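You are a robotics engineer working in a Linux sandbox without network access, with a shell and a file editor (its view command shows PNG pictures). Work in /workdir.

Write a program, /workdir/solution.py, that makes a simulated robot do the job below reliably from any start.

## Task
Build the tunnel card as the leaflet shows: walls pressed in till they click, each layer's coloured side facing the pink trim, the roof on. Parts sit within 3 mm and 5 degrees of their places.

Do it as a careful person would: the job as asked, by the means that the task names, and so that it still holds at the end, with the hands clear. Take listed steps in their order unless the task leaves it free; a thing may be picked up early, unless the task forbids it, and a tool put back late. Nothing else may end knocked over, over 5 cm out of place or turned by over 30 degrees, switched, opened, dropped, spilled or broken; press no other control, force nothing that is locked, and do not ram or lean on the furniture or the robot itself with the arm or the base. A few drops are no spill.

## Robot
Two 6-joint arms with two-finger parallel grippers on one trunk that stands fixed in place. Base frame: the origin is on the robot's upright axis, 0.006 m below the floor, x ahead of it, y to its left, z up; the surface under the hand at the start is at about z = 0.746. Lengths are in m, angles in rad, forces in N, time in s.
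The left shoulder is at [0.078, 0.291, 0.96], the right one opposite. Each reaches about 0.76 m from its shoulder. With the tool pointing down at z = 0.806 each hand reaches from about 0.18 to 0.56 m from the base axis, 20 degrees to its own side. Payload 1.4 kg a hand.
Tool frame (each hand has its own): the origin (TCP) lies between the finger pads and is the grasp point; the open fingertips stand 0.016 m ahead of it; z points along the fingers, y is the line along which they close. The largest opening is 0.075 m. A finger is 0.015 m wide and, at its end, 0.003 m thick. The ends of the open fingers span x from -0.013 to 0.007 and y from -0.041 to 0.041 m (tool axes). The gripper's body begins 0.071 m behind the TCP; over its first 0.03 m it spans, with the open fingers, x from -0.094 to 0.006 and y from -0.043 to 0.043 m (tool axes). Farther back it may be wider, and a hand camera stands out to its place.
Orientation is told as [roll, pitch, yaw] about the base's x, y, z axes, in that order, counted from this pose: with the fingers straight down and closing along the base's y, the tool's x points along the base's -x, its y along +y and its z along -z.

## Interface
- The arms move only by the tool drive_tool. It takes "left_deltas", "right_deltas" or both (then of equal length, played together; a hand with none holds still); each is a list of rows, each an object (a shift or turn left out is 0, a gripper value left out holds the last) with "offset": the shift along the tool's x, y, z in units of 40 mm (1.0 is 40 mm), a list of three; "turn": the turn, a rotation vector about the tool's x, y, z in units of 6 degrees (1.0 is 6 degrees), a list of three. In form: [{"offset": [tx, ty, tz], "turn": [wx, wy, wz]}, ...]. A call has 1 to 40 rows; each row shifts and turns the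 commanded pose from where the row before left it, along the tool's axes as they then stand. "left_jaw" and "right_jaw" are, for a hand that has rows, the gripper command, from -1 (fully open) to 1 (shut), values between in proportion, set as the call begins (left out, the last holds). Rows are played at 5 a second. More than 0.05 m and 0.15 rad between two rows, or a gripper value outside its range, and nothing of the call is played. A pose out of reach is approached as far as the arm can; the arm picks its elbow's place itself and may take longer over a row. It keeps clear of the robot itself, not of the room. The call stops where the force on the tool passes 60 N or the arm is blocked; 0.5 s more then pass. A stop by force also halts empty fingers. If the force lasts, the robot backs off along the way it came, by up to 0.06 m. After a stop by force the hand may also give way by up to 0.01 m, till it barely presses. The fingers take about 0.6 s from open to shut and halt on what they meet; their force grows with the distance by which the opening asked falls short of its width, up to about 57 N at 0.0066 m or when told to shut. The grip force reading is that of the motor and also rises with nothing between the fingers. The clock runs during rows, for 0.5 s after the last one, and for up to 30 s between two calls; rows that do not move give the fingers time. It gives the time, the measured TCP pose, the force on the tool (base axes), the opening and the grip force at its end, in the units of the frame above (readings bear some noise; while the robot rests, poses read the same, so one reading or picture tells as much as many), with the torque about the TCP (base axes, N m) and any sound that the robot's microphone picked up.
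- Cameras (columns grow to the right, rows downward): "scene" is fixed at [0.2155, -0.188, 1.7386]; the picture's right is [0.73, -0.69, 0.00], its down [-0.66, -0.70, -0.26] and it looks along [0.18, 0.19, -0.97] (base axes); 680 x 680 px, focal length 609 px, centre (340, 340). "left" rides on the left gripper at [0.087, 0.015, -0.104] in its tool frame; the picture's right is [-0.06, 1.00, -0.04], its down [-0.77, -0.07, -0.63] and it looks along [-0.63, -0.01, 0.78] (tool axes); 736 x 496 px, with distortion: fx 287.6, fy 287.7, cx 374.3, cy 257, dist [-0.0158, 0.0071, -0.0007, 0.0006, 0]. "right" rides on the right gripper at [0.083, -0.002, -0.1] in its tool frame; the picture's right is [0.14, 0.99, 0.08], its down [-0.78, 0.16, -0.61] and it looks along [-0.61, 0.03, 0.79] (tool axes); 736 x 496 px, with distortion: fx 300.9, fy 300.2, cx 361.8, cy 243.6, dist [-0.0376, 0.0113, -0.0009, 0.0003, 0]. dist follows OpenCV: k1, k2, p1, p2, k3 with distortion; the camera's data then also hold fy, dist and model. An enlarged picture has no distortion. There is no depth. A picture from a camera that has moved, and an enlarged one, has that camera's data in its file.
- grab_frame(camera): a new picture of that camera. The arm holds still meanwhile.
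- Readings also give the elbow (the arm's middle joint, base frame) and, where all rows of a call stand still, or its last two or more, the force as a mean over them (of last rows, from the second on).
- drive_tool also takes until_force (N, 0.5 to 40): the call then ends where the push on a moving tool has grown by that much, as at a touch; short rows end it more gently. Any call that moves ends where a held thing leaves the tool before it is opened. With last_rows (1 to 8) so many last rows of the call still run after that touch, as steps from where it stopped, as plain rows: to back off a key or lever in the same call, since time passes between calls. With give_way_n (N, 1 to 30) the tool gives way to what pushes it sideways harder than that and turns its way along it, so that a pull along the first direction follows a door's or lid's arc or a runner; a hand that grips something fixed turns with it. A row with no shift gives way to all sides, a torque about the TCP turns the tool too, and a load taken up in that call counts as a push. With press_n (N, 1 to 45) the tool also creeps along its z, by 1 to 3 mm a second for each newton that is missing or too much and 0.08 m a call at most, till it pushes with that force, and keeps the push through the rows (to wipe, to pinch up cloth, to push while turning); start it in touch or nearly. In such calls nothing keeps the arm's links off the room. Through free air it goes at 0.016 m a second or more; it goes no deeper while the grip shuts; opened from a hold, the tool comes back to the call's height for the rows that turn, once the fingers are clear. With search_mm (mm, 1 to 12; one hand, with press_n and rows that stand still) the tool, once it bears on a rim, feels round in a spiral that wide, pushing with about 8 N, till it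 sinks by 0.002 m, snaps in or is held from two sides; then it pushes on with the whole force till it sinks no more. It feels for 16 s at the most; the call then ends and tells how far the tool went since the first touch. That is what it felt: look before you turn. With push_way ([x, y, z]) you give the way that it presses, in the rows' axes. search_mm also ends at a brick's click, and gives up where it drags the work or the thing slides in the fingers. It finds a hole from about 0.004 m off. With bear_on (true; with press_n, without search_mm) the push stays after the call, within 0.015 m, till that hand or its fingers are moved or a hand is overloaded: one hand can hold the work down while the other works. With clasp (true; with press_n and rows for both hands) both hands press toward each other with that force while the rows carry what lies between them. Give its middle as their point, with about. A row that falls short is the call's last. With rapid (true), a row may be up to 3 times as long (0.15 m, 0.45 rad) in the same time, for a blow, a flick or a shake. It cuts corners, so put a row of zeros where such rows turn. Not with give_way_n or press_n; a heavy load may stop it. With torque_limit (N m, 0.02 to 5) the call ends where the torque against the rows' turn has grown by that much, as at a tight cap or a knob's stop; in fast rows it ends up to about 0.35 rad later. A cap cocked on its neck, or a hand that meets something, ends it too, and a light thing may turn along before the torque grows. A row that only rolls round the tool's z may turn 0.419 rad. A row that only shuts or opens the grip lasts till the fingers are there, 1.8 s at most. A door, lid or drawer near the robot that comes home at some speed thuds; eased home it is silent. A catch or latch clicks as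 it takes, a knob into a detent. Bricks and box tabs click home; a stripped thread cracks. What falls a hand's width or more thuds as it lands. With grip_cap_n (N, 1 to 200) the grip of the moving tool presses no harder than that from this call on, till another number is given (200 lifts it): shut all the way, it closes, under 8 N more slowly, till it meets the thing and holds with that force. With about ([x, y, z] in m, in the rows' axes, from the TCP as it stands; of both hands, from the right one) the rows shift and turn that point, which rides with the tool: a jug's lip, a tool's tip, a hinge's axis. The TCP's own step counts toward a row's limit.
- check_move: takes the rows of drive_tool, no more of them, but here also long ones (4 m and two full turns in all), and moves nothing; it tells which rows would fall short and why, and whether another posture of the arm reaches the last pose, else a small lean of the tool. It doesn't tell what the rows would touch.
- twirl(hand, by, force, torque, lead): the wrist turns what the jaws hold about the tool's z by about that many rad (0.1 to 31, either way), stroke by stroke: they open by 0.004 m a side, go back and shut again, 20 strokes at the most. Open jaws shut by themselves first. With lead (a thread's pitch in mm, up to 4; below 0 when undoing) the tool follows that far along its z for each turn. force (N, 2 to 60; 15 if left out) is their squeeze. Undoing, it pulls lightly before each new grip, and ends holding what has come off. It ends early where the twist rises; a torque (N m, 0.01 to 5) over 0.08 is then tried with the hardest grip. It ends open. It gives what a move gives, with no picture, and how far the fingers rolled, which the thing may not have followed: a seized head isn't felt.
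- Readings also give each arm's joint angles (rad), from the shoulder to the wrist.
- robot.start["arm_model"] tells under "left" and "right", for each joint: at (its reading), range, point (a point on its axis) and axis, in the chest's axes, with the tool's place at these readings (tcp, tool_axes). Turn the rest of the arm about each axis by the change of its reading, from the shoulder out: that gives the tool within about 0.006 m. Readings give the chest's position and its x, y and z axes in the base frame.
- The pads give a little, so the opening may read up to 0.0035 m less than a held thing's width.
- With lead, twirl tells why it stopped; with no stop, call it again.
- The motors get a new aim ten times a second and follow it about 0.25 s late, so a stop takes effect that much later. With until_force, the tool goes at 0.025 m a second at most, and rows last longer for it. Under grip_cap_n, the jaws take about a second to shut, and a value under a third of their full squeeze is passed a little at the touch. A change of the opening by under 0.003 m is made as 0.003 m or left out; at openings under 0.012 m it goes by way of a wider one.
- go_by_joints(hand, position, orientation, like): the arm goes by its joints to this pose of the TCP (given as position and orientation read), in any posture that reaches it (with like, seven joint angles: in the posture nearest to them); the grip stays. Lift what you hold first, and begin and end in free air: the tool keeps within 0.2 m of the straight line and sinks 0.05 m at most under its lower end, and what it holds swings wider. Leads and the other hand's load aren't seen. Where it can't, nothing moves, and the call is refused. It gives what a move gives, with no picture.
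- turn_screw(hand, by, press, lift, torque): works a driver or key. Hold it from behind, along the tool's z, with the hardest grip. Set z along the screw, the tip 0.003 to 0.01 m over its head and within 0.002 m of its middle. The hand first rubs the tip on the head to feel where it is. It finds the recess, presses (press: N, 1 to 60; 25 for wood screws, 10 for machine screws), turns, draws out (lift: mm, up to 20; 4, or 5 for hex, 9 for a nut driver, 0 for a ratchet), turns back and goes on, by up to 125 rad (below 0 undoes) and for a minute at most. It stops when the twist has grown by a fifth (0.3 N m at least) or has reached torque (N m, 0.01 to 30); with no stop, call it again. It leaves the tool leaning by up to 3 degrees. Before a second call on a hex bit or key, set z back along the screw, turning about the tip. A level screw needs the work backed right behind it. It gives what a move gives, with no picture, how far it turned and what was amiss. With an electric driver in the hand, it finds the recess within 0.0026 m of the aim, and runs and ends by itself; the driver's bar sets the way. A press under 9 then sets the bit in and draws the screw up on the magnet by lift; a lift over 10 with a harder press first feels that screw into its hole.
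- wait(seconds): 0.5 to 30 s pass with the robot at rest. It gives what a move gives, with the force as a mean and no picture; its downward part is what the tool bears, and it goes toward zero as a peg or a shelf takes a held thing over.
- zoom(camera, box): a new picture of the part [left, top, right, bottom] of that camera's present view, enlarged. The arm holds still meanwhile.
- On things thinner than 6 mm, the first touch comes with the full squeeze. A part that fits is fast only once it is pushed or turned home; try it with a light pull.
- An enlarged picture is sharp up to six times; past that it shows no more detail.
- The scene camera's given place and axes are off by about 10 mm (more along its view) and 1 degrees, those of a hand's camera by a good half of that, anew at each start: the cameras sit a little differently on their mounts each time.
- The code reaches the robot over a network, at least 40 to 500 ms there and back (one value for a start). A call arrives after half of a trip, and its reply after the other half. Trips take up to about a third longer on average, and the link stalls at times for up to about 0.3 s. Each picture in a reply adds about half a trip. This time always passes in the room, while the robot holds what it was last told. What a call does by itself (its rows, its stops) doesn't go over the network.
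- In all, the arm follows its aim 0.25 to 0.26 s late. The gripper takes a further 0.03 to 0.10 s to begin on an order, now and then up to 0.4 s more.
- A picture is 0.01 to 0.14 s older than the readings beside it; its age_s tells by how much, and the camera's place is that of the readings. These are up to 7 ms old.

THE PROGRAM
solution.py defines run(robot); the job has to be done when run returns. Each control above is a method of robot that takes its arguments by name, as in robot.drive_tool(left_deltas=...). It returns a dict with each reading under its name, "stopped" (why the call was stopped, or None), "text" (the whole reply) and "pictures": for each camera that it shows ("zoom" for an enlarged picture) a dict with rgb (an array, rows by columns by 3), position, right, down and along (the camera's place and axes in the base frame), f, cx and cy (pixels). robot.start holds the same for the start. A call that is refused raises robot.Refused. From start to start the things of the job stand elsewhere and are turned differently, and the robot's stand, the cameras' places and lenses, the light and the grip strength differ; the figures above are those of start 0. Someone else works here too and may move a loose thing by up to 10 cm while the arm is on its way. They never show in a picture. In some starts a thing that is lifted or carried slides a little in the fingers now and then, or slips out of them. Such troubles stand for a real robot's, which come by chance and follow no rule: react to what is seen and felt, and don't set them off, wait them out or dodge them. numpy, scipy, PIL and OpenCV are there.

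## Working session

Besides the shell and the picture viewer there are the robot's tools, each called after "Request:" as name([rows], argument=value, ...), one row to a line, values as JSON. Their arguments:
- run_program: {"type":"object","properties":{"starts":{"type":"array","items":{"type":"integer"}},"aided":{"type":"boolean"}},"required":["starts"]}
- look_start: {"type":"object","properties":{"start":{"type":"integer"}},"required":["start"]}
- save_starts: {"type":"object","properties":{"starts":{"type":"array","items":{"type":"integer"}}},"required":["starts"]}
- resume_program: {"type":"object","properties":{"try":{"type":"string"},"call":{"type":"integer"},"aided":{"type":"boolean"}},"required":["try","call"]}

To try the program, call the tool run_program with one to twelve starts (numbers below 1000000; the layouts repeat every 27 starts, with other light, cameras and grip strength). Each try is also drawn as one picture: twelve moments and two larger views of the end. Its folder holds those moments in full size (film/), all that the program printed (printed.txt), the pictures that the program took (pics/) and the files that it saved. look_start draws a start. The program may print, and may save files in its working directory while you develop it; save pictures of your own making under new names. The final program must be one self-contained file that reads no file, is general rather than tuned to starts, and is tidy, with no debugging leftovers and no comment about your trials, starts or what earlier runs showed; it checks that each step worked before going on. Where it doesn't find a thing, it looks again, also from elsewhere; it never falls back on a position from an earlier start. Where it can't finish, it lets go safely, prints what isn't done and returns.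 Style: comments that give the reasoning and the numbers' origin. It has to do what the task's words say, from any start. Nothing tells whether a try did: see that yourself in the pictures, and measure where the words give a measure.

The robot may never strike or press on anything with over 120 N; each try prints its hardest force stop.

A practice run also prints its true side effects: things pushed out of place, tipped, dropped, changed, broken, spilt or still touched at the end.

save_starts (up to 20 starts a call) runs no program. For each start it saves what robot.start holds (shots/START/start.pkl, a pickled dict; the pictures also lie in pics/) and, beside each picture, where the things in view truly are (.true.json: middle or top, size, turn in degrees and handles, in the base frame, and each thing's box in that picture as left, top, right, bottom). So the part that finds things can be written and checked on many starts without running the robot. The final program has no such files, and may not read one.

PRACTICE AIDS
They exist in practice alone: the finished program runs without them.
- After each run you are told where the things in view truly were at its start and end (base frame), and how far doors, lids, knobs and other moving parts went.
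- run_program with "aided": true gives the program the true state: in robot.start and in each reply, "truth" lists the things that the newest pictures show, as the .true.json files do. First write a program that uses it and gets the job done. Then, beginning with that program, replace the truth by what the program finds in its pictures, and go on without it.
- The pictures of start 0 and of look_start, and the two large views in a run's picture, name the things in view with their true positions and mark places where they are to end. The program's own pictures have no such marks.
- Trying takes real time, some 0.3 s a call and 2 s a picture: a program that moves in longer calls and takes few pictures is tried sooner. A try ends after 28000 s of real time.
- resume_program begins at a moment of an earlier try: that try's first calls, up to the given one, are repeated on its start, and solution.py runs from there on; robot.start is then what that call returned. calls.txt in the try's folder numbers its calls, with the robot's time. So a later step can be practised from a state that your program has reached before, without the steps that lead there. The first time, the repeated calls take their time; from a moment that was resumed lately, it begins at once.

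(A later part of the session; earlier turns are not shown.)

```bash
cd /workdir && cat src/d_vision.py
```

```text
# ---------------------------------------------------------------------------------------------
# Seeing. The parts' edges are laid over the pictures and the poses of parts and cameras are
# adjusted till they agree. The board is the reference, so no reading of the arms enters.
# ---------------------------------------------------------------------------------------------

WIDE, NARROW = (9, 6, 4, 2.5, 1.5), (4, 2.5, 1.5)       # how far (px) edges are sought, in turn


def best(results):
    return max(results, key=lambda result: result[0])


class Body:
    """Something with a pose on the board, and with what is expected of that pose."""

    def __init__(self, T, shape=None, name=""):
        self.shape, self.name = shape, name
        self.expect(T, 5, 3)

    def expect(self, T, mm, degrees, pivot=np.eye(4)):
        """Start from T, which may be off by so much along and about the body's own axes, or
        those of a pivot on it. The slack's columns are these six steps."""
        self.T = self.expected = T
        sizes = np.r_[np.broadcast_to(mm, 3), np.broadcast_to(degrees, 3) * DEG]
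        self.slack = motion(pivot, np.zeros(3)) * sizes


class View(Body):
    """A picture, freed of its distortion, and its camera's pose (x right, y down, z ahead)."""

    def __init__(self, T, data):
        super().__init__(T)
        rgb, self.f = data["rgb"], np.array([data["f"], data.get("fy", data["f"])])
        self.centre = np.array([data["cx"], data["cy"]]) - 0.5      # counted from pixel middles
        self.size = np.array(rgb.shape[1::-1])
        self.usable = np.zeros(rgb.shape[:2], np.uint8)
        self.usable[4:-4, 4:-4] = 1
        if data.get("dist") is not None:
            K = np.diag([*self.f, 1.0])
            K[:2, 2] = self.centre
            u, v = cv2.initUndistortRectifyMap(K, np.array(data["dist"], float), None, K,
                                               tuple(self.size), cv2.CV_32F)
            rgb = cv2.remap(rgb, u, v, cv2.INTER_CUBIC, borderMode=cv2.BORDER_REPLICATE)
            self.usable &= cv2.remap(self.usable, u, v, cv2.INTER_NEAREST)
        self.rgb = cv2.GaussianBlur(rgb.astype(np.float32), (0, 0), 0.6)
        self.edge_maps, self.sure = {}, False       # sure: the board has been made out in it
        self.src = data.get("src")  # DEV

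    def project(self, p):
        return p[..., :2] / np.maximum(p[..., 2:], 5) * self.f + self.centre

    def pixel(self, uv):
        """Row and column; what lies outside falls on the rim, which is never usable."""
        uv = np.clip(uv + 0.5, 0, self.size - 1).astype(np.intp)
        return uv[..., 1], uv[..., 0]

    def cover(self, centres, radii):
        """Leave out where these balls are seen: the robot is in the way there."""
        centres = carry(inverse(self.T), centres)
        ahead = centres[:, 2] > radii + 15
        centres, radii = centres[ahead], radii[ahead]
        sizes = self.f[0] * (radii + 2) * np.linalg.norm(centres, axis=1) / centres[:, 2] ** 2
        for (u, v), size in zip(self.project(centres), sizes):
            cv2.circle(self.usable, (int(u), int(v)), int(size), 0, -1)

    def edge_map(self, blur):
        """For eight directions, how near each pixel is to a clear edge across that direction."""
        if blur not in self.edge_maps:
            smooth = cv2.GaussianBlur(self.rgb, (0, 0), 0.8)
            gx, gy = (cv2.Sobel(smooth, cv2.CV_32F, *d, scale=1 / 8) for d in ((1, 0), (0, 1)))
            a, b = (gx * gx - gy * gy).sum(2), (2 * gx * gy).sum(2)
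            power = np.hypot(a, b)
            layers = []
            for angle in np.arange(8) * np.pi / 4:
                along = np.maximum((a * np.cos(angle) + b * np.sin(angle)) / (power + 60), 0)
                near = cv2.dilate(np.float32(along ** 2 * self.usable), np.ones((blur | 1,) * 2))
                layers.append(cv2.GaussianBlur(near, (0, 0), blur / 2))
            layers = np.stack(layers, 2)
            self.edge_maps[blur] = (layers - 0.5 * layers.mean(2, keepdims=True)) \
                * self.usable[..., None]
        return self.edge_maps[blur]


def hidden(points, eye, bodies):
    """Which points (board axes) have one of the bodies between them and the eye."""
    ray = unit(eye - points)
    result = np.zeros(len(points), bool)
    for body in bodies:
        p = carry(inverse(body.T), points)[:, None]
        d = 1 / (ray @ body.T[:3, :3] + 1e-9)[:, None]
        a = (body.shape.boxes[:, :3] + 0.05 - p) * d
        b = (body.shape.boxes[:, 3:] - 0.05 - p) * d
        enter, leave = np.minimum(a, b).max(2), np.maximum(a, b).min(2)
        short = enter < np.linalg.norm(eye - points, axis=1)[:, None]
        result |= ((enter < leave) & (leave > 0) & short).any(1)
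    return result


def edge_points(body, view, bodies, gap=7):
    """Points every few pixels on the body's visible edges: place in the body's axes, the
    edge's normal in the picture, and the edge's number."""
    e = body.shape.edges
    M = inverse(view.T) @ body.T
    eye = inverse(M)[:3, 3]
    run = e[:, 3:6] - e[:, :3]
    length = np.linalg.norm(run, axis=1)
    # Points are laid densely in space and then thinned to even gaps in the picture.
    count = np.ceil(length / np.clip(length / 40, 0.6, 2.5)).astype(int)
    which = np.repeat(np.arange(len(e)), count)
    first = np.cumsum(count) - count
    dp = (run / count[:, None])[which]
    p = e[which, :3] + dp * (np.arange(len(which)) - first[which] + 0.5)[:, None]
    pc = carry(M, p)
    uv = view.project(pc)
    duv = view.project(carry(M, p + dp / 2)) - view.project(carry(M, p - dp / 2))
    pixels = np.minimum(np.linalg.norm(duv, axis=1), 50)
    gone = np.cumsum(pixels)
    gone -= (gone - pixels)[first][which]
    left = gone[first + count - 1][which] - gone
    gaps = gap * (1 + 1.5 * e[which, 12:].any(1))
    keep = np.floor((gone - left) / 2 / gaps) > np.floor(((gone - left) / 2 - pixels) / gaps)
    keep &= (np.minimum(gone - pixels / 2, left + pixels / 2) > 1.5) & (pc[:, 2] > 20)
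    keep &= view.usable[view.pixel(uv)] > 0
    p, uv, normal, which = p[keep], uv[keep], unit(duv[keep, ::-1] * [1, -1]), which[keep]
    sight = unit(eye - p)
    keep = np.maximum((sight * e[which, 6:9]).sum(1), (sight * e[which, 9:12]).sum(1)) > 0.03
    apart = view.project(carry(M, p + e[which, 13:] * [1, 0, 0])) - uv
    keep &= (e[which, 13] == 0) | (np.abs((apart * normal).sum(1)) > 2)
    keep[keep] = ~hidden(carry(body.T, p[keep]), view.T[:3, 3], bodies)
    return p[keep], normal[keep], which[keep]


def find_edges(view, uv, normal, line, reach):
    """How far along its normal the picture's edge lies from each point, and how clear it is."""
    s = np.arange(-reach - 4, reach + 4.1, 0.5)
    along = normal[:, ::-1] * [-1, 1]
    profile = 0
    for side in (-1.3, 0, 1.3):
        at = uv + along * side * (1 + line[:, None])
        at = np.float32(at[:, None] + normal[:, None] * s[:, None])
        profile += cv2.remap(view.rgb, at[..., 0], at[..., 1], cv2.INTER_CUBIC,
                             borderMode=cv2.BORDER_REPLICATE) / 3
    # An edge is a step in colour; a grid line is brighter than both its sides.
    step = np.linalg.norm(profile[:, 6:-2] - profile[:, 2:-6], axis=2) / 2
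    grey = profile.mean(2)
    ridge = 2 * (grey[:, 4:-4] - (grey[:, :-8] + grey[:, 8:]) / 2)
    ridge = np.where(np.abs(grey[:, :-8] - grey[:, 8:]) < 20, ridge, 0)
    strength, s = np.where(line[:, None] > 0, ridge, step), s[5:-5]
    before, here, after = strength[:, :-2], strength[:, 1:-1], strength[:, 2:]
    clear = np.maximum(here, 0) ** 2 / (here ** 2 + 8 ** 2)
    merit = (here >= before) * (here > after) * clear * np.maximum(here, 0) ** 0.3
    peak = np.arange(len(uv)), (merit * np.exp(-(s / reach) ** 2)).argmax(1)
    before, here, after = before[peak], here[peak], after[peak]
    shift = s[peak[1]] + 0.25 * (after - before) / np.maximum(2 * here - before - after, 1e-3)
    return shift, clear[peak] * (merit[peak] > 0)


def slopes(body, view, points):
    """Where these points lie in the picture, and how far (px) a step of the body or of the
    camera moves them across their edges."""
    p, normal, _ = points
    M = inverse(view.T) @ body.T
    pc = carry(M, p)
    g = normal * view.f / pc[:, 2:]
    g = np.c_[g, -(g * pc[:, :2]).sum(1) / pc[:, 2]]
    gb = g @ M[:3, :3]
    return view.project(pc), np.c_[gb, np.cross(p, gb)], -np.c_[g, np.cross(pc, g)]


def importance(by_body, slack):
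    """Weights for edge points, larger for the few that alone fix some direction of the pose."""
    J = by_body @ slack
    leverage = (J @ np.linalg.inv(J.T @ J + 100 * np.eye(6)) * J).sum(1)
    return 0.5 + 0.5 * leverage * len(J) / (leverage.sum() + 1e-9)


def fit(views, bodies, matched, free, reaches=(6, 4, 2.5, 1.5)):
    """Adjust the poses of the free bodies and views till the edges of the matched bodies lie
    on those in the pictures. Gives, for each matched body, the share of its edges found."""
    slot = {b: slice(6 * i, 6 * i + 6) for i, b in enumerate(free)}
    hold = block_diag(*(np.linalg.inv(b.slack @ b.slack.T) for b in free))
    for reach in reaches:
        groups = [(b, v, edge_points(b, v, bodies)) for b in matched for v in views]
        groups = [group for group in groups if len(group[2][0])]
        if not groups:
            return dict.fromkeys([*matched, "all"], 0.0)
        for _ in range(2):
            columns = []
            for body, view, points in groups:
                uv, by_body, by_view = slopes(body, view, points)
                line = body.shape.edges[points[2], 12]
                rows = np.zeros((len(uv), len(hold)))
                for thing, change in ((body, by_body), (view, by_view)):
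                    if thing in slot:
                        rows[:, slot[thing]] = change
                columns.append((rows, by_body, np.where(line, -1, matched.index(body)),
                                *find_edges(view, uv, points[1], line, reach)))
            J, by_body, owner, shift, clear = map(np.concatenate, zip(*columns))
            back = np.concatenate([step_between(b.T, b.expected) for b in free])
            step = np.zeros(len(hold))
            # Far-off matches lose their say. Neighbouring points err alike, so each one is
            # counted as good to a pixel only.
            for width in np.array([1, 0.7, 0.5, 0.4, 0.4]) * reach:
                weight = clear / (1 + ((shift - J @ step) / width) ** 2) ** 2
                step = np.linalg.solve(J.T @ (J * weight[:, None]) + hold,
                                       J.T @ (weight * shift) + hold @ back)
            for body in free:
                body.T = stepped(body.T, step[slot[body]])
    found = (np.abs(shift - J @ step) < 1) & (clear > 0.3)
    shares = {"all": found[owner >= 0].sum() / ((owner >= 0).sum() + 20)}
    for i, body in enumerate(matched):
        weight = importance(by_body[owner == i], body.slack)
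        shares[body] = weight @ found[owner == i] / (weight.sum() + 5)
    return shares


def colours(view):
    """Hue (degrees) and saturation (0 to 1) of each pixel."""
    hsv = cv2.cvtColor(cv2.GaussianBlur(view.rgb, (0, 0), 1) + 4, cv2.COLOR_RGB2HSV)
    return hsv[..., 0], hsv[..., 1]


def place_by_colour(view, bodies, mm, degrees, random):
    """A first rough pose of a camera that may be far off: try many poses of the board, keep
    those that lay its blue top and pink trim best on these colours, and narrow in on them."""
    hue, saturation = colours(view)
    blue = (np.abs(hue - 224) < 24) * np.clip((saturation - 0.17) / 0.1, 0, 1)
    pink = (np.abs((hue + 20) % 360 - 180) > 155) * np.clip((saturation - 0.25) / 0.15, 0, 1)
    maps = np.float32(np.dstack([2 * blue - 1, 2 * pink - 1]) * view.usable[..., None])
    x, y = (g.ravel() for g in np.meshgrid(np.arange(-175, 176, 17.5), np.arange(-385, 386, 17.5)))
    on_board = (np.abs(x) < 150) & (np.abs(y) < 360)
    on_base = (np.abs(x - 2) < 42) & (np.abs(y) < 78)
    tops = np.r_[bodies[0].shape.boxes, bodies[1].shape.boxes]
    tops = np.c_[(tops[:, :2] + tops[:, 3:5]) / 2, tops[:, 5]]
    trim = [(-31, y, 12) for y in range(-63, 64, 7)]
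    points = np.r_[np.c_[x, y, 12 * on_base], tops, trim]
    # The base, the holders and the trim are small but they alone fix the board's long axis.
    weight = np.r_[np.where(on_base, -3, 2 * on_board - 1), [-2] * len(tops), [3] * len(trim)]
    channel = np.r_[[0] * (len(x) + len(tops)), [1] * len(trim)]
    start, mean = inverse(view.T), np.zeros(6)
    spread = np.diag(np.r_[np.broadcast_to(mm, 3), np.broadcast_to(degrees, 3) * DEG] ** 2)
    for blur in (9, 7, 5, 4, 3, 3, 2, 2, 2, 1.5, 1.5, 1.5):
        seen = ~hidden(points, view.T[:3, 3], bodies)
        steps = random.multivariate_normal(mean, spread, 3000 if blur > 6 else 700)
        turns = start[:3, :3] @ Rotation.from_rotvec(steps[:, 3:]).as_matrix()
        p = points[seen] @ turns.transpose(0, 2, 1) + carry(start, steps[:, :3])[:, None]
        value = cv2.GaussianBlur(maps, (0, 0), blur)[(*view.pixel(view.project(p)),
                                                      channel[seen])]
        good = steps[np.argsort(value @ weight[seen])[-40:]]
        spread = 1.5 * np.cov(good.T) + 0.2 * np.outer(good.mean(0) - mean, good.mean(0) - mean)
        mean = good.mean(0)
        view.T = inverse(stepped(start, mean))


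def edge_scores(body, views, bodies, poses, blur, most=140):
    """How well the body's edges, as now visible, would lie on edges at each of these poses."""
    total, count = np.zeros(len(poses)), 20
    for view in views:
        points = edge_points(body, view, bodies, gap=4)
        weight = np.cumsum(importance(slopes(body, view, points)[1], body.slack))
        chosen = np.searchsorted(weight, np.arange(0, len(weight) - 0.5, max(len(weight) / most, 1)))
        p, normal = points[0][chosen], points[1][chosen]
        way = np.rint(np.arctan2(normal[:, 1], normal[:, 0]) / np.pi * 8).astype(int) % 8
        M = np.float32(inverse(view.T) @ poses)
        at = view.project(np.float32(p) @ M[:, :3, :3].transpose(0, 2, 1) + M[:, None, :3, 3])
        total += view.edge_map(blur)[(*view.pixel(at), way)].sum(1)
        count += len(p)
    return total / count


def search(body, views, bodies, random, blurs=(8, 6, 4, 3, 2, 2)):
    """Move the body to where its edges fit best within its slack: for errors too large for fit."""
    mean, spread = np.zeros(6), body.slack @ body.slack.T
    body.T = body.expected
    for blur in blurs:
        steps = random.multivariate_normal(mean, spread, 1500)
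        poses = np.tile(np.eye(4), (len(steps), 1, 1))
        poses[:, :3, :3] = Rotation.from_rotvec(steps[:, 3:]).as_matrix()
        poses[:, :3, 3] = steps[:, :3]
        score = edge_scores(body, views, bodies, body.expected @ poses, blur)
        score -= 0.002 * (np.linalg.solve(body.slack, steps.T) ** 2).sum(0)
        good = steps[np.argsort(score)[-40:]]
        mean, spread = good.mean(0), 1.7 * np.cov(good.T)
        body.T = stepped(body.expected, good[-1])


def locate(body, views, bodies, random, enough=0.8, searches=2):
    """Fit a body where it is expected; if that leaves edges unexplained, search round it too."""
    results = [(fit(views, bodies, [body], [body], NARROW)[body], body.T)]
    for blurs in [(3, 2, 2)] + [(6, 4, 3, 2, 2)] * (searches - 1):
        if best(results)[0] < enough:
            search(body, views, bodies, random, blurs)
            results.append((fit(views, bodies, [body], [body], NARROW)[body], body.T))
    found, body.T = best(results)
    LOG('  locate', body.name, np.array([r[0] for r in results]), SIX(body.T), SIX(inverse(body.expected) @ body.T))  # DEV
    return found


def hunt(body, views, bodies, starts, shifts):
    """Look for a body at each of these poses, moved by each of these shifts."""
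    leads, results = [], []
    for T in starts:
        body.expect(T, 3, 3)
        poses = np.tile(T, (len(shifts), 1, 1))
        poses[:, :3, 3] += shifts
        score = edge_scores(body, views, bodies, poses, 3)
        leads.append((score.max(), poses[score.argmax()]))
    for score, T in sorted(leads, key=lambda lead: -lead[0])[:5]:
        body.expect(T, 3, 3)
        results.append((fit(views, bodies, [body], [body], NARROW)[body], body.T))
        LOG('  hunt', body.name, score, results[-1][0], SIX(body.T))  # DEV
    found, body.T = best(results)
    return found


def all_round(poses, radius, degrees):
    """Starts and shifts for a hunt on level ground round these poses."""
    marks, fine = np.arange(-(radius // 50), radius // 50 + 1) * 50, np.arange(-24, 25, 3.0)
    return ([shifted(turned(T, yaw * DEG * UP), (x, y, 0))
             for T, x, y, yaw in product(poses, marks, marks, range(-degrees, degrees + 1, 6))],
            list(product(fine, fine, [0])))
```

```bash
cd /workdir && cat src/e_arm.py src/f_cell.py
```

```text
# ---------------------------------------------------------------------------------------------
# The arms. Their readings are off by degrees, so each picture of the board from a hand is also
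# used to learn where that arm truly is for given readings.
# ---------------------------------------------------------------------------------------------

class Trouble(Exception):
    """A step did not work; the state of things has to be looked at anew."""


# The chain of robot.start["arm_model"], with the upper arm upright, the forearm level and the
# tool pointing down (mm, in the arm's own plane).
SQUARE = np.array([0, 0, 90, 90, 90, 0]) * DEG
PIVOTS = np.array([(60, 0, 919), (80, 0, 960), (80, 0, 1224), (325, 0, 1284), (325, 0, 1210),
                   (325, 0, 1175)], float)
TOOL_DOWN = np.diag([-1.0, 1.0, -1.0])
UPPER_ARM, FOREARM, FOREARM_RISE = 264, np.hypot(245, 60), np.arctan2(60, 245)
# Rough places and masses (kg) of the links, and the sag (rad per N m) that their weight causes.
LINKS = np.array([(80, 0, 1090, 1.4), (210, 0, 1270, 1), (345, 0, 1240, 0.45),
                  (325, 0, 1190, 0.35), (325, 0, 1130, 0.6)])
SAG = np.array([0, 1, 0.7, 8, 13, 0]) / 1000
# How far each motor falls behind its command (rad per N m), as the readings show under load.
GIVE = np.array([3, 2.6, 2.3, 77, 85, 85]) / 1000


@lru_cache(None)
def hand_balls(opening):
    """Balls (x, y, z, radius; tool axes, true mm) that fill out the fingers and the gripper."""
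    balls = []
    for z in (15, 11, 7, 2, -4, -11, -20, -30, -40):
        r = np.interp(z, (-44, -12, 16), (21.5, 8, 2.8)) / 2
        back = np.interp(z, (-45, -35, -20, 16), (-94, -65, -43, -7))
        for x in np.linspace(back + r, 6 - r, int((6 - back) / (2 * r + 2)) + 1):
            balls += [(x, side * (opening / 2 + r), z, r) for side in (-1, 1)]
    wide = max(43, opening / 2 + 24) - 13
    balls += [(x, y, -63, 15) for x in np.linspace(-81, -7, 5) for y in np.linspace(-wide, wide, 5)]
    return np.array(balls + [(-44, 0, z, 31) for z in (-95, -120, -145)] + [(-84, 0, -88, 17)])


class Arm:
    """One arm. Tool poses that go in and out are true poses in board axes."""

    def __init__(self, cell, name):
        self.cell, self.name = cell, name
        self.side = 1 if name == "left" else -1
        self.axes = np.array([(0, 0, -self.side), (0, 1, 0), (0, 1, 0), (0, 1, 0),
                              (self.side, 0, 0), (0, 0, self.side)], float)
        self.limits = np.delete(cell.robot.start["arm_model"][name]["range"], 2, 0)
        self.mount = inverse(self.reading()) @ camera_pose(cell.robot.start["pictures"][name])
        self.command = self.reading()   # the sum of all rows so far; the tool trails it
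        # Learnt errors: of the arm's foot, the joints' zeros, their sag, and the tool.
        self.errors = np.zeros((4, 6))
        self.rest = np.zeros(6)         # what these leave unexplained in the latest picture
        self.held = self.grasp = None   # a part, and how it was meant to be held
        self.grip = None                # its pose in the tool's axes, as last seen

    # ----- geometry

    def chain(self, q):
        """The tool's pose (robot's base frame, mm) and each link's motion for joint angles."""
        T, links = pose((0, 300 * self.side, 0)), []
        for pivot, axis, angle in zip(PIVOTS, self.axes, q - SQUARE):
            R = cv2.Rodrigues(axis * angle)[0]
            T = T @ pose(pivot - R @ pivot, R)
            links.append(T)
        links = np.array(links)
        pivots = np.einsum("nij,nj->ni", links[:, :3, :3], PIVOTS) + links[:, :3, 3]
        axes = np.einsum("nij,nj->ni", links[:, :3, :3], self.axes)
        masses = np.einsum("nij,nj->ni", links[1:, :3, :3], LINKS[:, :3]) + links[1:, :3, 3]
        levers = masses[None] - pivots[:, None]
        turning = levers[..., 0] * axes[:, 1:2] - levers[..., 1] * axes[:, :1]
        loads = np.triu(turning, -1) @ LINKS[:, 3] * 9.81e-3
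        return T @ pose((281, 0, 1043.7), TOOL_DOWN), pivots, axes, loads

    def solve(self, T):
        """Joint angles (elbow up) for a tool pose, and the millimetres of reach to spare."""
        wrist = carry(T, (-44, 0, -166.3)) - (60, 300 * self.side, 960)
        heading = np.arctan2(wrist[1], wrist[0])
        out = np.array([np.cos(heading), np.sin(heading), 0])
        x, y, z = T[:3, :3].T
        lean, pitch = np.arcsin(z[1] * out[0] - z[0] * out[1]), np.arctan2(z @ out, -z[2])
        r, h = wrist @ out - 20 - 74 * np.sin(pitch), wrist[2] + 74 * np.cos(pitch)
        bend = (r * r + h * h - UPPER_ARM ** 2 - FOREARM ** 2) / (2 * UPPER_ARM * FOREARM)
        bend = np.arccos(np.clip(bend, -1, 1))
        lift = np.arctan2(r, h) - np.arctan2(FOREARM * np.sin(bend),
                                             UPPER_ARM + FOREARM * np.cos(bend))
        inward = -out * np.cos(pitch) - UP * np.sin(pitch)
        q = [-self.side * heading, lift, bend + FOREARM_RISE,
             np.pi - pitch - lift - bend - FOREARM_RISE, np.pi / 2 + self.side * lean,
             self.side * np.arctan2(y @ inward, x @ inward)]
        return np.array(q), UPPER_ARM + FOREARM - np.hypot(r, h)

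    def reading(self):
        state = self.cell.state
        R = Rotation.from_euler("xyz", state[self.name + "_orientation"]).as_matrix()
        return pose(np.array(state[self.name + "_position"]) * 1000, R @ TOOL_DOWN)

    def opening(self):
        return self.cell.state[self.name + "_opening"] * 1000

    def sighted(self):
        return any(arm is self for arm, _, _ in self.cell.sightings)

    def foot(self):
        """The robot's base frame as this arm has it, in board axes and true millimetres."""
        shoulder = pose((60, 300 * self.side, 960))
        return stepped(self.cell.stand @ shoulder, self.errors[0]) @ inverse(shoulder)

    def joint_errors(self, q):
        return self.errors[1] + (SAG + self.errors[2]) * self.chain(q)[3]

    def tool(self):
        """Where the tool is now."""
        q = self.solve(self.reading())[0]
        T = self.foot() @ self.chain(q + self.joint_errors(q))[0]
        return scaled(stepped(T, self.errors[3] + self.rest), 1 / self.cell.scale)

    def joints_for(self, T):
        """The joint readings at which the tool is at T, and how freely the arm gets there: the
        reach to spare in mm, where a joint 0.01 rad from its limit counts as 1.5 mm."""
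        T = scaled(T, self.cell.scale) @ inverse(stepped(np.eye(4), self.errors[3] + self.rest))
        q, spare = self.solve(inverse(self.foot()) @ T)
        q = q - self.joint_errors(q - self.errors[1])
        return q, min(spare, 150 * np.r_[q - self.limits[:, 0], self.limits[:, 1] - q].min())

    def camera(self, T=None):
        return (self.tool() if T is None else T) @ scaled(self.mount, 1 / self.cell.scale)

    def hand(self, T, opening):
        """Centres and radii of balls that fill out the hand and its camera with the tool at T."""
        housing = carry(self.mount, (0, 0, -13))
        stalk = np.linspace((-15, 0, housing[2]), housing, 7)
        hand = np.r_[hand_balls(round(opening)), np.c_[stalk, [7] * 6 + [19]]] / self.cell.scale
        return carry(T, hand[:, :3]), hand[:, 3]

    def balls(self, T=None, opening=None):
        """The same for the whole arm; as it stands now, unless told otherwise."""
        T = self.tool() if T is None else T
        centres, radii = self.hand(T, self.opening() if opening is None else opening)
        pivots = self.chain(self.joints_for(T)[0])[1]
        limbs = np.r_[np.linspace(*pivots[1:3], 6), np.linspace(*pivots[2:4], 7), pivots[4:5]]
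        return (np.r_[centres, carry(self.foot(), limbs) / self.cell.scale],
                np.r_[radii, [45] * 13, 60])

    # ----- moving

    def drive(self, steps, opening=None, **options):
        if opening is not None:
            options[self.name + "_jaw"] = float(np.clip(1 - opening / 37.5, -1, 1))
        options[self.name + "_deltas"] = [{"offset": (step[:3] / 40).tolist(),
                                           "turn": (step[3:] / (6 * DEG)).tolist()} for step in steps]
        stopped = self.cell.note(self.cell.robot.drive_tool(**options))["stopped"]
        if stopped:
            self.command = self.reading()
            raise Trouble(f"the {self.name} arm was {stopped}")
        for step in steps:
            self.command = stepped(self.command, step)

    def set_jaws(self, opening, **options):
        self.drive(np.zeros((4, 6)), opening, **options)

    def follow(self, aims, start, opening=None):
        """Drive through these poses, given as readings, counting the rows from the start pose."""
        aims = [start] + [T for A, B in zip([start] + aims, aims) for T in between(A, B, 36)]
        steps = [step_between(A, B) for A, B in zip(aims, aims[1:])]
        for first in range(0, len(steps), 39):
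            self.drive(steps[first:first + 39] + [np.zeros(6)], opening)

    def move(self, *poses, pace=30, nudge=False, opening=None):
        """Drive the tool through these poses, at so many mm a row; it ends about 2 mm off.
        A nudge adds the way from here to there to the command, and so keeps earlier corrections."""
        aims = [self.chain(self.joints_for(T)[0])[0]
                for A, B in zip((self.tool(), *poses), poses) for T in between(A, B, pace)]
        self.follow(aims, self.reading() if nudge else self.command, opening)

    def bear_down(self, T, point, forces):
        """With the tool stopped at T, push straight down through a point with each of these
        forces in turn. The wrist is thirty times as soft as the shoulder, so a command straight
        down would push sideways too; each joint is sent as far ahead as it will give.
        Tells how far from T the tool has got."""
        q = self.joints_for(T)[0]
        pivots, axes = self.chain(q + self.joint_errors(q))[1:3]
        levers = np.cross(axes, pivots - carry(inverse(self.foot()), point * self.cell.scale))
        loads = np.outer(forces, levers[:, 2] / 1000)
        self.follow([self.chain(q + (GIVE + SAG) * load)[0] for load in loads], self.command)
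        return np.linalg.norm((self.reading() - self.chain(q + SAG * loads[-1])[0])[:3, 3])

    def settle(self, T, within=1.3):
        """The soft joints stop short or go too far, so what is left is driven again."""
        for _ in range(4):
            step = step_between(self.tool(), T)
            if np.linalg.norm(step * [1, 1, 1, 60, 60, 60]) < within:
                return
            self.move(stepped(self.tool(), 0.8 * step), nudge=True)


def camera_pose(data):
    R = Rotation.from_matrix(np.c_[data["right"], data["down"], data["along"]]).as_matrix()
    return pose(np.array(data["position"]) * 1000, R)


def pointing(tilt, towards, flip=False):
    """Tool axes with the fingers tilted from straight down towards a compass direction (degrees
    from x). The camera trails below the fingers, or with flip it rides above them."""
    R = Rotation.from_euler("ZY", (towards, -tilt), degrees=True).as_matrix() @ TOOL_DOWN
    return R * [-1, -1, 1] if flip else R


class Cell:
    """The robot and what it knows of the board and the things on it."""

    def __init__(self, robot):
        self.robot, self.state = robot, robot.start
        self.random = np.random.default_rng(0)
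        # Till it is seen, the board is taken to lie in the middle of both arms' reach.
        self.stand, self.scale = inverse(pose((460, 0, 750))), 0.96
        self.arms = [Arm(self, "left"), Arm(self, "right")]
        self.board = Body(np.eye(4), board_shape(), "board")
        self.base = Body(np.eye(4), base_shape(), "base")
        self.parts, self.clicks = [], 0
        self.sightings = []             # (arm, joint readings, its camera's pose as seen)

    def note(self, reply):
        self.state = reply
        self.clicks += "snap" in reply["text"] or "click" in reply["text"]
        for arm in self.arms:
            if arm.held:
                arm.held.T = arm.tool() @ arm.grip
        return reply

    def other(self, arm):
        return self.arms[arm is self.arms[0]]

    def bodies(self):
        return [self.board, self.base] + self.parts

    def built(self):
        return [part for part in self.parts if part.placed]

    def seat(self, part):
        """Where the part is to end. Layers and roof go in at the walls' tops, which may lean."""
        T = self.base.T @ part.place
        walls = [wall for wall in self.built() if wall.kind == "wall"]
        if part.kind == "wall" or len(walls) < 2:
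            return T
        left, right = (carry(inverse(self.base.T) @ wall.T, WALL_HEIGHT * UP) for wall in walls)
        x, y = (left + right)[:2] / 2 - (SLOT_X, 0)
        return stepped(T, (x, y, 0, 0, 0, (right[0] - left[0]) / (2 * SLOT_Y)))

    # ----- learning the arms' errors

    def calibrate(self):
        """Fit the board's place, the kit's size and both arms' errors to all sightings."""
        # How large each may be: the board lies level; the joints' zeros are off by degrees.
        arm_slack = [3, 3, 3, .006, .006, .006, .02, .02, .02, .05, .05, .05,
                     1e-6, .001, .001, .004, .004, 1e-6, 1, 1, 1, .005, .005, .005]
        slack = np.r_[0.05, 300, 300, 30, 0.002, 0.002, 0.3, arm_slack, arm_slack]
        noise = np.array([0.6, 0.6, 0.6, 0.003, 0.003, 0.003])
        for _ in range(2):
            J, misses = (np.array(x) / noise[:, None] for x in
                         zip(*(self.sighting_error(*s) for s in self.sightings)))
            level = Rotation.from_matrix(self.stand[:3, :3]).as_rotvec()[:2]
            now = np.r_[self.scale - 0.96, 0, 0, self.stand[2, 3] + 750, level, 0,
                        np.ravel([arm.errors for arm in self.arms])]
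            weight = np.ones(len(J))
            for _ in range(4):
                A, b = (J * weight[:, None, None]).reshape(-1, len(slack)), misses.ravel()
                step = np.linalg.solve(A.T @ J.reshape(A.shape) + np.diag(slack ** -2),
                                       A.T @ b - now / slack ** 2)
                weight = 1 / (1 + ((misses[..., 0] - J @ step) ** 2).mean(1) / 4)
            self.scale += step[0]
            self.stand = stepped(np.eye(4), step[1:7]) @ self.stand
            for arm, change in zip(self.arms, step[7:].reshape(2, 4, 6)):
                arm.errors += change

    def sighting_error(self, arm, q, camera):
        """How the modelled tool moves with each unknown, and how far it is from the seen one."""
        foot = arm.foot()
        T, pivots, axes, loads = arm.chain(q + arm.joint_errors(q))
        T, pivots, axes = stepped(foot @ T, arm.errors[3]), carry(foot, pivots), axes @ foot[:3, :3].T
        joints = np.r_[np.cross(axes, T[:3, 3] - pivots).T, axes.T]
        own = np.c_[motion(foot @ pose((60, 300 * arm.side, 960)), T[:3, 3]),
                    joints, joints * loads, motion(T, T[:3, 3])]
        J = np.c_[np.r_[-camera[:3, 3], 0, 0, 0], motion(np.eye(4), T[:3, 3]),
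                  own * (arm is self.arms[0]), own * (arm is self.arms[1])]
        step = step_between(T, scaled(camera, self.scale) @ inverse(arm.mount))
        return J, (step.reshape(2, 3) @ T[:3, :3].T).reshape(6, 1)

    def learn(self, arm, view):
        """Take in where a picture has shown the arm's camera to be."""
        q = arm.solve(arm.reading())[0]
        self.sightings = [s for s in self.sightings
                          if s[0] is not arm or np.abs(s[1] - q).max() > 0.05]
        self.sightings.append((arm, q, view.T))
        kept = self.other(arm).camera()
        self.calibrate()
        self.pin(arm, view.T)
        if self.other(arm).sighted():
            self.pin(self.other(arm), kept)

    def pin(self, arm, camera):
        arm.rest = np.zeros(6)
        seen = scaled(camera, self.scale) @ inverse(arm.mount)
        arm.rest = step_between(scaled(arm.tool(), self.scale), seen)

    # ----- pictures

    def photograph(self, camera, T, points=None):
        """A picture from a camera that is at T; enlarged, if it need only show these points."""
        if points is None:
            view = View(T, self.robot.grab_frame(camera=camera)["pictures"][camera])
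        else:
            whole = View(T, self.robot.start["pictures"][camera])
            uv = np.clip(whole.project(carry(inverse(T), points)), 0, whole.size)
            half = whole.size / 2 * np.clip(((np.ptp(uv, axis=0) + 20) / whole.size).max(), 0.2, 1)
            middle = np.clip((uv.min(0) + uv.max(0)) / 2, half, whole.size - half)
            box = [int(v) for v in (*(middle - half), *(middle + half))]
            view = View(T, self.robot.zoom(camera=camera, box=box)["pictures"]["zoom"])
        for arm in self.arms:
            view.cover(*arm.balls())
        return view

    def find_board(self, view, mm, degrees):
        """Place a camera whose pose is only roughly known. Gives the share of edges found."""
        start, results = view.T, [(0, view.T)]
        while len(results) < 7 and results[-1][0] < 0.8:
            view.T = start
            place_by_colour(view, self.bodies(), mm, degrees, self.random)
            view.expect(view.T, 20, 5)
            found = fit([view], self.bodies(), [self.board, self.base], [view], WIDE)
            results.append((found[self.board], view.T))
        found, view.T = best(results)
        return found

    def find_parts(self, view):
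        """The same for a picture that shows little of the board: by all that stands on it."""
        resting = [body for body in self.bodies() if all(body is not arm.held for arm in self.arms)]
        start, results = view.T, [(0, view.T)]
        while len(results) < 40 and results[-1][0] < 0.72:
            step = self.random.normal(size=6) * [5, 5, 5, 0.01, 0.01, 0.01]
            view.expect(stepped(start, step), 8, 1.5)
            results.append((fit([view], self.bodies(), resting, [view], WIDE)["all"], view.T))
        LOG('  by parts', np.sort([r[0] for r in results])[-8:])  # DEV
        found, view.T = best(results)
        return found

    def glance(self, arm):
        """A picture from a hand, with its camera placed by what is in it. A true fit finds over
        0.65 of the edges; one that is a grid square off, under 0.56."""
        view = self.photograph(arm.name, arm.camera())
        if arm.sighted():
            means = (lambda: fit([view], self.bodies(), [self.board], [view])[self.board],
                     lambda: self.find_board(view, 10, 2), lambda: self.find_parts(view))
        else:
            slack = ((25, 25, 15), 3) if self.sightings else ((45, 70, 20), (3, 3, 6))
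            means = (lambda: self.find_board(view, *slack),)
        for place in means:
            view.expect(arm.camera(), 2, 0.5)
            found = place()
            LOG('glance' if found > 0.62 else '  wide', arm.name, found, SIX(inverse(arm.camera()) @ view.T), self.scale)  # DEV
            if found > 0.62:
                view.sure = True
                self.learn(arm, view)
                return view
        view.T = arm.camera()
        return view

    def calibrate_mount(self, arm):
        """The camera's given place is some millimetres off; the fingers in its picture tell how."""
        view = View(np.eye(4), self.robot.grab_frame(camera=arm.name)["pictures"][arm.name])
        fingers = Body(np.eye(4), finger_shape(arm.opening()))
        fingers.expect(inverse(arm.mount), 6, 0.6)
        search(fingers, [view], [], self.random)
        found = fit([view], [], [fingers], [fingers], (4, 3, 2, 1.5))[fingers]
        LOG('mount', arm.name, found, step_between(fingers.expected, fingers.T) / [1, 1, 1, DEG, DEG, DEG])  # DEV
        if found > 0.75:
            arm.mount = inverse(fingers.T)
        return found > 0.75

    # ----- keeping clear

    def clearance(self, arm, T, opening=None, ignore=(), beside=None, grip=None):
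        """The least gap between the hand at T, with what it holds, and all else. The other arm,
        given as balls, is kept 15 mm farther off than things are."""
        centres, radii = arm.balls(T, opening)
        if grip is not None:
            part, G = grip
            hull = carry(T @ G, part.shape.hull)
            centres, radii = np.r_[centres, hull], np.r_[radii, np.zeros(len(hull))]
            ignore = (*ignore, part)
        x, z = centres[:, 0], centres[:, 2]
        # The leaflet stands at least 15 mm behind the board and leans back by over 25 degrees.
        gaps = [z - radii, (165 - x) * 0.9 + z * 0.42 - radii]
        for body in self.bodies():
            if body not in ignore:
                p, boxes = carry(inverse(body.T), centres)[:, None], body.shape.boxes
                outside = np.maximum(np.maximum(boxes[:, :3] - p, p - boxes[:, 3:]), 0)
                gaps.append(np.sqrt((outside ** 2).sum(2).min(1)) - radii)
        if beside is not None:
            gaps.append((cdist(centres, beside[0]) - beside[1]).min(1) - radii - 15)
        return np.min(gaps)

    def travel(self, arm, goal, opening=None):
        """Move to a pose by a way that is in reach and clear of everything."""
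        start, beside = arm.tool(), self.other(arm).balls()
        grip = (arm.held, arm.grip) if arm.held else None
        widths = [arm.opening()] + ([] if opening is None else [opening])

        def room(T):
            return min(self.clearance(arm, T, w, beside=beside, grip=grip) for w in widths)

        # Less than the gap asked for is kept only close to an end that itself has less.
        ends = [(T[:3, 3], room(T), arm.joints_for(T)[1]) for T in (start, goal)]

        def free(A, B, keep):
            for T in between(A, B, 10):
                need = min(keep, *(gap - 1 + keep / 100 * np.linalg.norm(T[:3, 3] - p)
                                   for p, gap, _ in ends))
                if arm.joints_for(T)[1] < min(4, *(e[2] - 1 for e in ends)) or room(T) < need:
                    return False
            return True

        for keep, way in self.ways(arm, start, goal):
            if all(free(A, B, keep) for A, B in zip([start] + way, way + [goal])):
                LOG('travel', arm.name, keep, len(way), goal[:3, 3])  # DEV
                return arm.move(*way, goal, pace=18 if arm.held else 30, opening=opening)
        raise Trouble(f"no free way for the {arm.name} arm")

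    def ways(self, arm, start, goal):
        """The gap to keep and the poses to pass: none, then over the top, then ever wider
        detours. The wider gap allows for a part that slides down in the fingers."""
        for keep in (24, 12):
            yield keep, []
            for back, up in product((0, 40, 80), (0, 20, 45, 80, 120)):
                z = max(start[2, 3], goal[2, 3]) + up
                yield keep, [shifted(T, (-back, 0, z - T[2, 3])) for T in (start, goal)]
        q = (arm.joints_for(start)[0] + arm.joints_for(goal)[0]) / 2
        middle = scaled(arm.foot() @ arm.chain(q)[0], 1 / self.scale)
        for spread in np.linspace(0, 1, 150):
            a, b, c = self.random.normal((-30, 20 * arm.side, 50), 50, (3, 3)) * spread
            yield 12, [shifted(start, a * [0.4, 0.4, 1]), shifted(middle, 1.5 * b),
                       shifted(goal, c * [0.4, 0.4, 1])]
```

```bash
cd /workdir && cat src/g_find.py src/h_plan.py
```

```text
# ---------------------------------------------------------------------------------------------
# Finding the board and the parts
# ---------------------------------------------------------------------------------------------

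def viewpoint(arm, target, distance, tilt, towards):
    """The tool pose from which the target is seen 20 degrees off the fingers' direction, that
    is in the middle of the half of the picture that the fingers leave free."""
    T = pose(turn=pointing(tilt, towards))
    sight = T[:3, :3] @ (-np.sin(20 * DEG), 0, np.cos(20 * DEG))
    return shifted(T, np.array(target) - distance * sight - arm.camera(T)[:3, 3])


def look_from(cell, arm, target, distance, tilt, towards, room=25):
    """Go to the free viewpoint nearest to the one wished for, and take a picture. If the board
    is not made out in it, other viewpoints are tried."""
    beside, tried = cell.other(arm).balls(), []
    changes = cell.random.normal(size=(400, 3)) * np.linspace(0, 3, 400)[:, None]
    for change in sorted(changes, key=np.linalg.norm):
        # From more than 70 degrees to the side the layers are seen only edge on.
        wish = (distance, tilt, towards) + change * (25, 8, 12)
        T = viewpoint(arm, target, *wish[:2], np.clip(wish[2], -70, 70))
        new = len(tried) < 4 and all(np.linalg.norm(change - old) > 2 for old in tried)
        if new and arm.joints_for(T)[1] > 12 and cell.clearance(arm, T, 75, beside=beside) > room:
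            cell.travel(arm, T, 75)
            view = cell.glance(arm)
            if view.sure:
                return view
            tried.append(change)
    raise Trouble(f"the {arm.name} arm finds no view of the board")


def park(cell, arm):
    """Draw the arm back to its own side, out of the other one's way."""
    T = pose((270, 300 * arm.side, 990), pointing(10, -30 * arm.side))
    cell.travel(arm, scaled(arm.foot() @ T, 1 / cell.scale))


class Part(Body):
    """A part to be built in. place: its pose on the base. rim: how far above that place its foot
    meets the rim that it has to pass. turns: the turns that leave it looking the same."""

    def __init__(self, kind, name, stand, place):
        shape, grasps, self.rim, self.play = {
            "wall": (wall_shape(), wall_grasps(), BASE_TOP - SLOT_FLOOR, (0.5, 0.5)),
            "layer": (layer_shape(None), layer_grasps(), SLOT_FLOOR + WALL_HEIGHT - BASE_TOP, (0.45, 1.2)),
            "roof": (roof_shape(), roof_grasps(), ROOF_POCKET, (0.6, 0.6))}[kind]
        super().__init__(pose(stand), shape, name)
        self.kind, self.grasps, self.place = kind, grasps, pose(place)
        self.placed, self.clicked, self.setbacks = False, False, 0
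        self.arm = None                 # the arm that held it last
        self.turns = [np.eye(4)] + [HALF_TURN] * (kind != "layer")


def survey(cell):
    """Look at each half of the board from several sides. This also shows how the arms err."""
    walls = [Part("wall", name, (*stand, 0), (SLOT_X, SLOT_Y * np.sign(stand[1]), SLOT_FLOOR))
             for name, stand in zip(("left wall", "right wall"), WALL_STANDS)]
    layers = [Part("layer", "layer", (*stand, 0), (SLOT_X, 0, BASE_TOP)) for stand in LAYER_STANDS]
    roof = Part("roof", "roof", ROOF_STAND, (SLOT_X, 0, SLOT_FLOOR + WALL_HEIGHT - ROOF_POCKET))
    cell.parts = walls + layers + [roof]
    views = {}
    for arm in cell.arms:
        cell.calibrate_mount(arm)
        park(cell, arm)
    for arm in cell.arms:
        s = arm.side
        views[s] = [look_from(cell, arm, (x, y * s, 0), distance, tilt, towards * s, room)
                    for x, y, distance, tilt, towards, room in
                    ((-20, 80, 430, 15, -30, 110), (0, 200, 380, 5, 0, 90), (0, 30, 360, 25, -70, 70),
                     (0, 280, 350, 20, 20, 60), (40, 200, 340, 15, -45, 50))]
        park(cell, arm)
    for part in cell.parts:
        seen = views[np.sign(part.T[1, 3])]
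        if part.kind == "layer":
            still_there(cell, part, seen)
        else:
            hunt(part, seen[1:], cell.bodies(), *all_round([part.T], 50, 48 if part is roof else 18))
    # Light and cameras shift the colours, so the five are matched with the leaflet as a whole.
    faces = {layer: face_colour(cell, layer, views[1] + views[-1]) for layer in layers}
    layers = max(permutations(layers), key=lambda order: sum(
        unit(faces[layer]) @ unit(colour) for layer, (_, _, colour) in zip(order, LAYERS)))
    for groove, (layer, (name, window, _)) in enumerate(zip(layers, LAYERS)):
        LOG('colour', name, faces[layer], layer.T[:2, 3])  # DEV
        layer.name, layer.shape = name + " layer", layer_shape(window)
        layer.place[0, 3] += GROOVE_PITCH * (2 - groove)
    cell.parts = [*walls, *layers, roof]
    SNAP('survey', views[1] + views[-1], cell.bodies())  # DEV


def seek(cell, part):
    """Look for a part that is not where it was."""
    x, y = part.T[:2, 3]
    arm = cell.arms[int(y < 0)]
    views = [look_from(cell, arm, (x, y, 0), 360, tilt, towards * arm.side, 70)
             for tilt, towards in ((5, 0), (20, 20), (20, -50))]
    part.T = shifted(levelled(part.T), 8 * UP * (part.kind == "roof"))
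    # Walls and layers look alike, so the edges of the other parts are left out of the pictures.
    known = [body for body in cell.bodies() if body is not part]
    for view in views:
        points = np.vstack([carry(b.T, edge_points(b, view, known, gap=2)[0]) for b in known[1:]])
        view.cover(points, np.full(len(points), 1.5))
    found = hunt(part, views, cell.bodies(), *all_round([part.T], 100, 48))
    SNAP('hunted ' + part.name, views, cell.bodies())  # DEV
    if found < 0.6: raise ValueError('lost')  # DEV
    if found < 0.6:
        raise Trouble(f"the {part.name} is not to be found")


def face_colour(cell, layer, views):
    """The colour of the band above the layer's window, on the side towards the robot."""
    points = carry(layer.T, list(product([-1.6], range(-50, 51, 4), (82, 85))))
    samples = [np.ones((1, 3))]
    for view in views:
        at, eye = view.pixel(view.project(carry(inverse(view.T), points))), view.T[:3, 3]
        facing = unit(points - eye) @ layer.T[:3, 0] > 0.25
        samples.append(view.rgb[at][facing & ~hidden(points, eye, cell.bodies()) & (view.usable[at] > 0)])
    return np.median(np.vstack(samples), axis=0)


def still_there(cell, part, views):
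    """Measure a part anew where it was last seen at rest. A layer may lean in its stand."""
    if part.kind == "layer":
        part.expect(part.T, (0.4, 1.5, 0.3), (0.2, 2, 0.3))
    else:
        part.expect(part.T, (1.5, 1.5, 0.4), (0.5, 0.5, 1))
    found = locate(part, views, cell.bodies(), cell.random)
    SNAP('there ' + part.name, views, cell.bodies())  # DEV
    if found < 0.55:
        part.T = part.expected
    return found >= 0.55


def measure_tunnel(cell, views):
    """Find where the base has crept or been pushed to, with all that is built on it."""
    base, shape = cell.base, Shape()
    shape.edges, shape.boxes = list(base.shape.edges), list(base.shape.boxes)
    for part in cell.built():
        place = np.tile(part.place[:3, 3], 2)
        shape.boxes += list(part.shape.boxes + place)
        if part.kind == "wall":
            shape.edges += list(part.shape.edges + np.r_[place, np.zeros(8)])
    tunnel = Body(base.T, shape.done(), "tunnel")
    bodies = [cell.board, tunnel] + [part for part in cell.parts if not part.placed]
    tunnel.expect(levelled(base.T), (2, 2, 0.2), (0.1, 0.1, 1))
    if locate(tunnel, views, bodies, cell.random, 0.72) < 0.5 \
            and hunt(tunnel, views, bodies, *all_round([levelled(base.T)], 100, 30)) < 0.5:
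        SNAP('no tunnel', views, cell.bodies())  # DEV
        raise Trouble("the base is not to be seen")
    moved = tunnel.T @ inverse(base.T)
    for body in [base] + cell.built():
        body.T = moved @ body.T


def levelled(T):
    """The nearest pose that lies flat on the board."""
    return pose(T[:3, 3] * [1, 1, 0], UP * np.arctan2(T[1, 0], T[0, 0]))


def refine(cell, views, part):
    """Adjust cameras, base, walls and this part together: how they lie to each other then
    comes out to about 0.2 mm, better than where any of them is."""
    walls = [wall for wall in cell.built() if wall.kind == "wall"]
    cell.base.expect(levelled(cell.base.T), (2, 2, 0.2), (0.1, 0.1, 1))
    for wall in walls:
        wall.expect(cell.seat(wall), 0.3, 0.3)
    for view in views:
        view.expect(view.T, 1, 0.3)
    things = [cell.base, *walls, part]
    return fit(views, cell.bodies(), [cell.board] + things, views + things, NARROW)[part]


# ---------------------------------------------------------------------------------------------
# Choosing grasps. The board lies at the edge of the arms' reach, so the tool has to be tilted,
# and a part that one hand can take may have to be put in by the other.
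# ---------------------------------------------------------------------------------------------

# T: the tool in the part's axes. width: what lies between the fingers. cost: how much worse than
# an upright grasp at the middle it is; costs are added up over a plan.
Grasp = namedtuple("Grasp", "T width cost")
HALF_TURN = pose(turn=UP * np.pi)


def wall_grasps():
    return [Grasp(pose((x, 0, 86), pointing(tilt, 0)), 12, tilt / 10 - x / 8)
            for tilt in range(0, 66, 5) for x in (-2, -12)]


def layer_grasps():
    """By the band above the window, with the tool tilted within the layer's plane."""
    return [Grasp(pose((0, y * side, 81), pointing(tilt, -90 * side)), 3,
                  abs(tilt) / 20 + (y / 35) ** 2 + (tilt < 0))
            for side in (1, -1) for tilt in range(-50, 75, 8) for y in range(-45, 46, 15)
            if y * tilt >= 0]


def roof_grasps():
    """Across its width; or, where that is out of reach, by an end, with a finger in the window."""
    across = [Grasp(pose((0, y * side, z), pointing(tilt, -90 * side)), 59,
                    abs(tilt) / 20 + (y / 40) ** 2 + (z - 11) / 2 + (tilt < 0))
              for side in (1, -1) for tilt in range(-32, 57, 8) for y in range(-60, 61, 20)
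              for z in (11, 13) if y * tilt >= 0]
    ends = [Grasp(pose((-tilt / 3, y, z), pointing(tilt, 0)), 25, 5 + tilt / 20 + (z - 11) / 2)
            for y in (-62.5, 62.5) for tilt in range(0, 49, 8) for z in (13, 18)]
    return across + ends


def gape(grasp):
    """The opening with which to come at a part."""
    return min(grasp.width + 20, 75)


def effort(cell, arm, poses, opening, **others):
    """A cost that grows as reach or room get tight at any of these tool poses."""
    reach = min(arm.joints_for(T)[1] for T in poses)
    if reach < 3:
        return np.inf
    room = min(cell.clearance(arm, T, opening, **others) for T in poses)
    return 40 / reach + 8 / room if room > 1.2 else np.inf


def approach(T):
    """From where the hand comes to a grasp: half from above, half along its fingers."""
    return shifted(T, 30 * (UP - T[:3, 2]))


def ways_to_take(cell, part):
    """Cost, arm, grasp, tool pose and the part's pose for each way to take the part."""
    ways = []
    for skew in (0, 1, 7, 13, 19, 25) if part.kind == "layer" else (0,):
        for arm, grasp, turn in product(cell.arms, part.grasps, part.turns):
            T = part.T @ turn @ grasp.T
            if skew:
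                # Out of reach as it stands. Its stand lets a layer lean by 2.5 degrees, and a
                # light grip that comes at it askew turns it square once it is lifted clear.
                T = turned(pose(part.T[:3, 3], (0, -2.5 * DEG, 0)) @ grasp.T,
                           UP * skew * arm.side * DEG)
            cost = effort(cell, arm, [T, shifted(T, 24 * UP), approach(T)], gape(grasp))
            ways.append((cost + skew / 2 + 2 * (skew > 0), arm, grasp, T, part.T @ turn))
        if sum(way[0] < 8 + skew / 2 for way in ways) >= 4:
            break
    return [way for way in ways if way[0] < np.inf]


def effort_to_put(cell, arm, part, grasp):
    """From above its opening down to its seat or, for a layer, to where it may jam."""
    poses = [shifted(cell.seat(part), height * UP) @ grasp.T
             for height in (part.rim + 16, max(part.rim - 45, 0))]
    return effort(cell, arm, poses, grasp.width + 8, ignore=[part]) + grasp.cost


def meeting_place(cell, part, giver, given, taker, grasp):
    """A pose of the part, in free air, at which one hand can take it from the other."""
    beside = giver.hand(given.T, given.width + 12)
    centres, radii = taker.hand(grasp.T, gape(grasp))
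    if (cdist(centres, beside[0]) - beside[1] - radii[:, None]).min() < 8:
        return None
    places = []
    for step in cell.random.normal((-70, 0, 150, 0, -0.2, 0), (60, 70, 25, .2, .25, .25), (150, 6)):
        P = pose(step[:3], step[3:])
        reach = min(arm.joints_for(T)[1] for arm, g in ((giver, given), (taker, grasp))
                    for T in (P @ g.T, approach(P @ g.T)))
        places.append((min(reach, 40) - 20 * np.linalg.norm(step[3:]), P))
    for merit, P in sorted(places, key=lambda place: -place[0])[:30]:
        if merit > 5 and min(cell.clearance(arm, P @ g.T, gape(g), grip=(part, inverse(g.T)))
                             for arm, g in ((giver, given), (taker, grasp))) > 25:
            return P
    return None


def plan(cell, part):
    """The best way to take the part, and a handover (pose, new grasp) if it needs one."""
    takes = ways_to_take(cell, part)
    plans = [(way[0] + effort_to_put(cell, way[1], part, way[2]), way, None) for way in takes]
    if min([cost for cost, _, _ in plans], default=np.inf) > 14:
        puts = [(effort_to_put(cell, arm, part, grasp), arm, grasp)
                for arm, grasp in product(cell.arms, part.grasps)]
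        plans += [(way[0] + way[2].cost / 2 + cost + 6, way, grasp)
                  for way in takes for cost, arm, grasp in puts if arm is not way[1]]
    # After a setback, chance has a say, so that the same thing is not tried over and over.
    plans.sort(key=lambda entry: entry[0] + part.setbacks * cell.random.normal())
    for cost, way, grasp in plans:
        if cost == np.inf:
            break
        arm = way[1]
        place = None if grasp is None else meeting_place(cell, part, arm, way[2], cell.other(arm), grasp)
        if grasp is None or place is not None:
            LOG('plan', part.name, cost, arm.name, GR(way[2].T), 'skew', SIX(way[3] @ inverse(way[4] @ way[2].T))[3:], *(('HAND', GR(grasp.T), SIX(place)) if grasp else ()))  # DEV
            return way[1:], grasp and (place, grasp)
    raise Trouble(f"the {part.name} can't be taken where it is")
```

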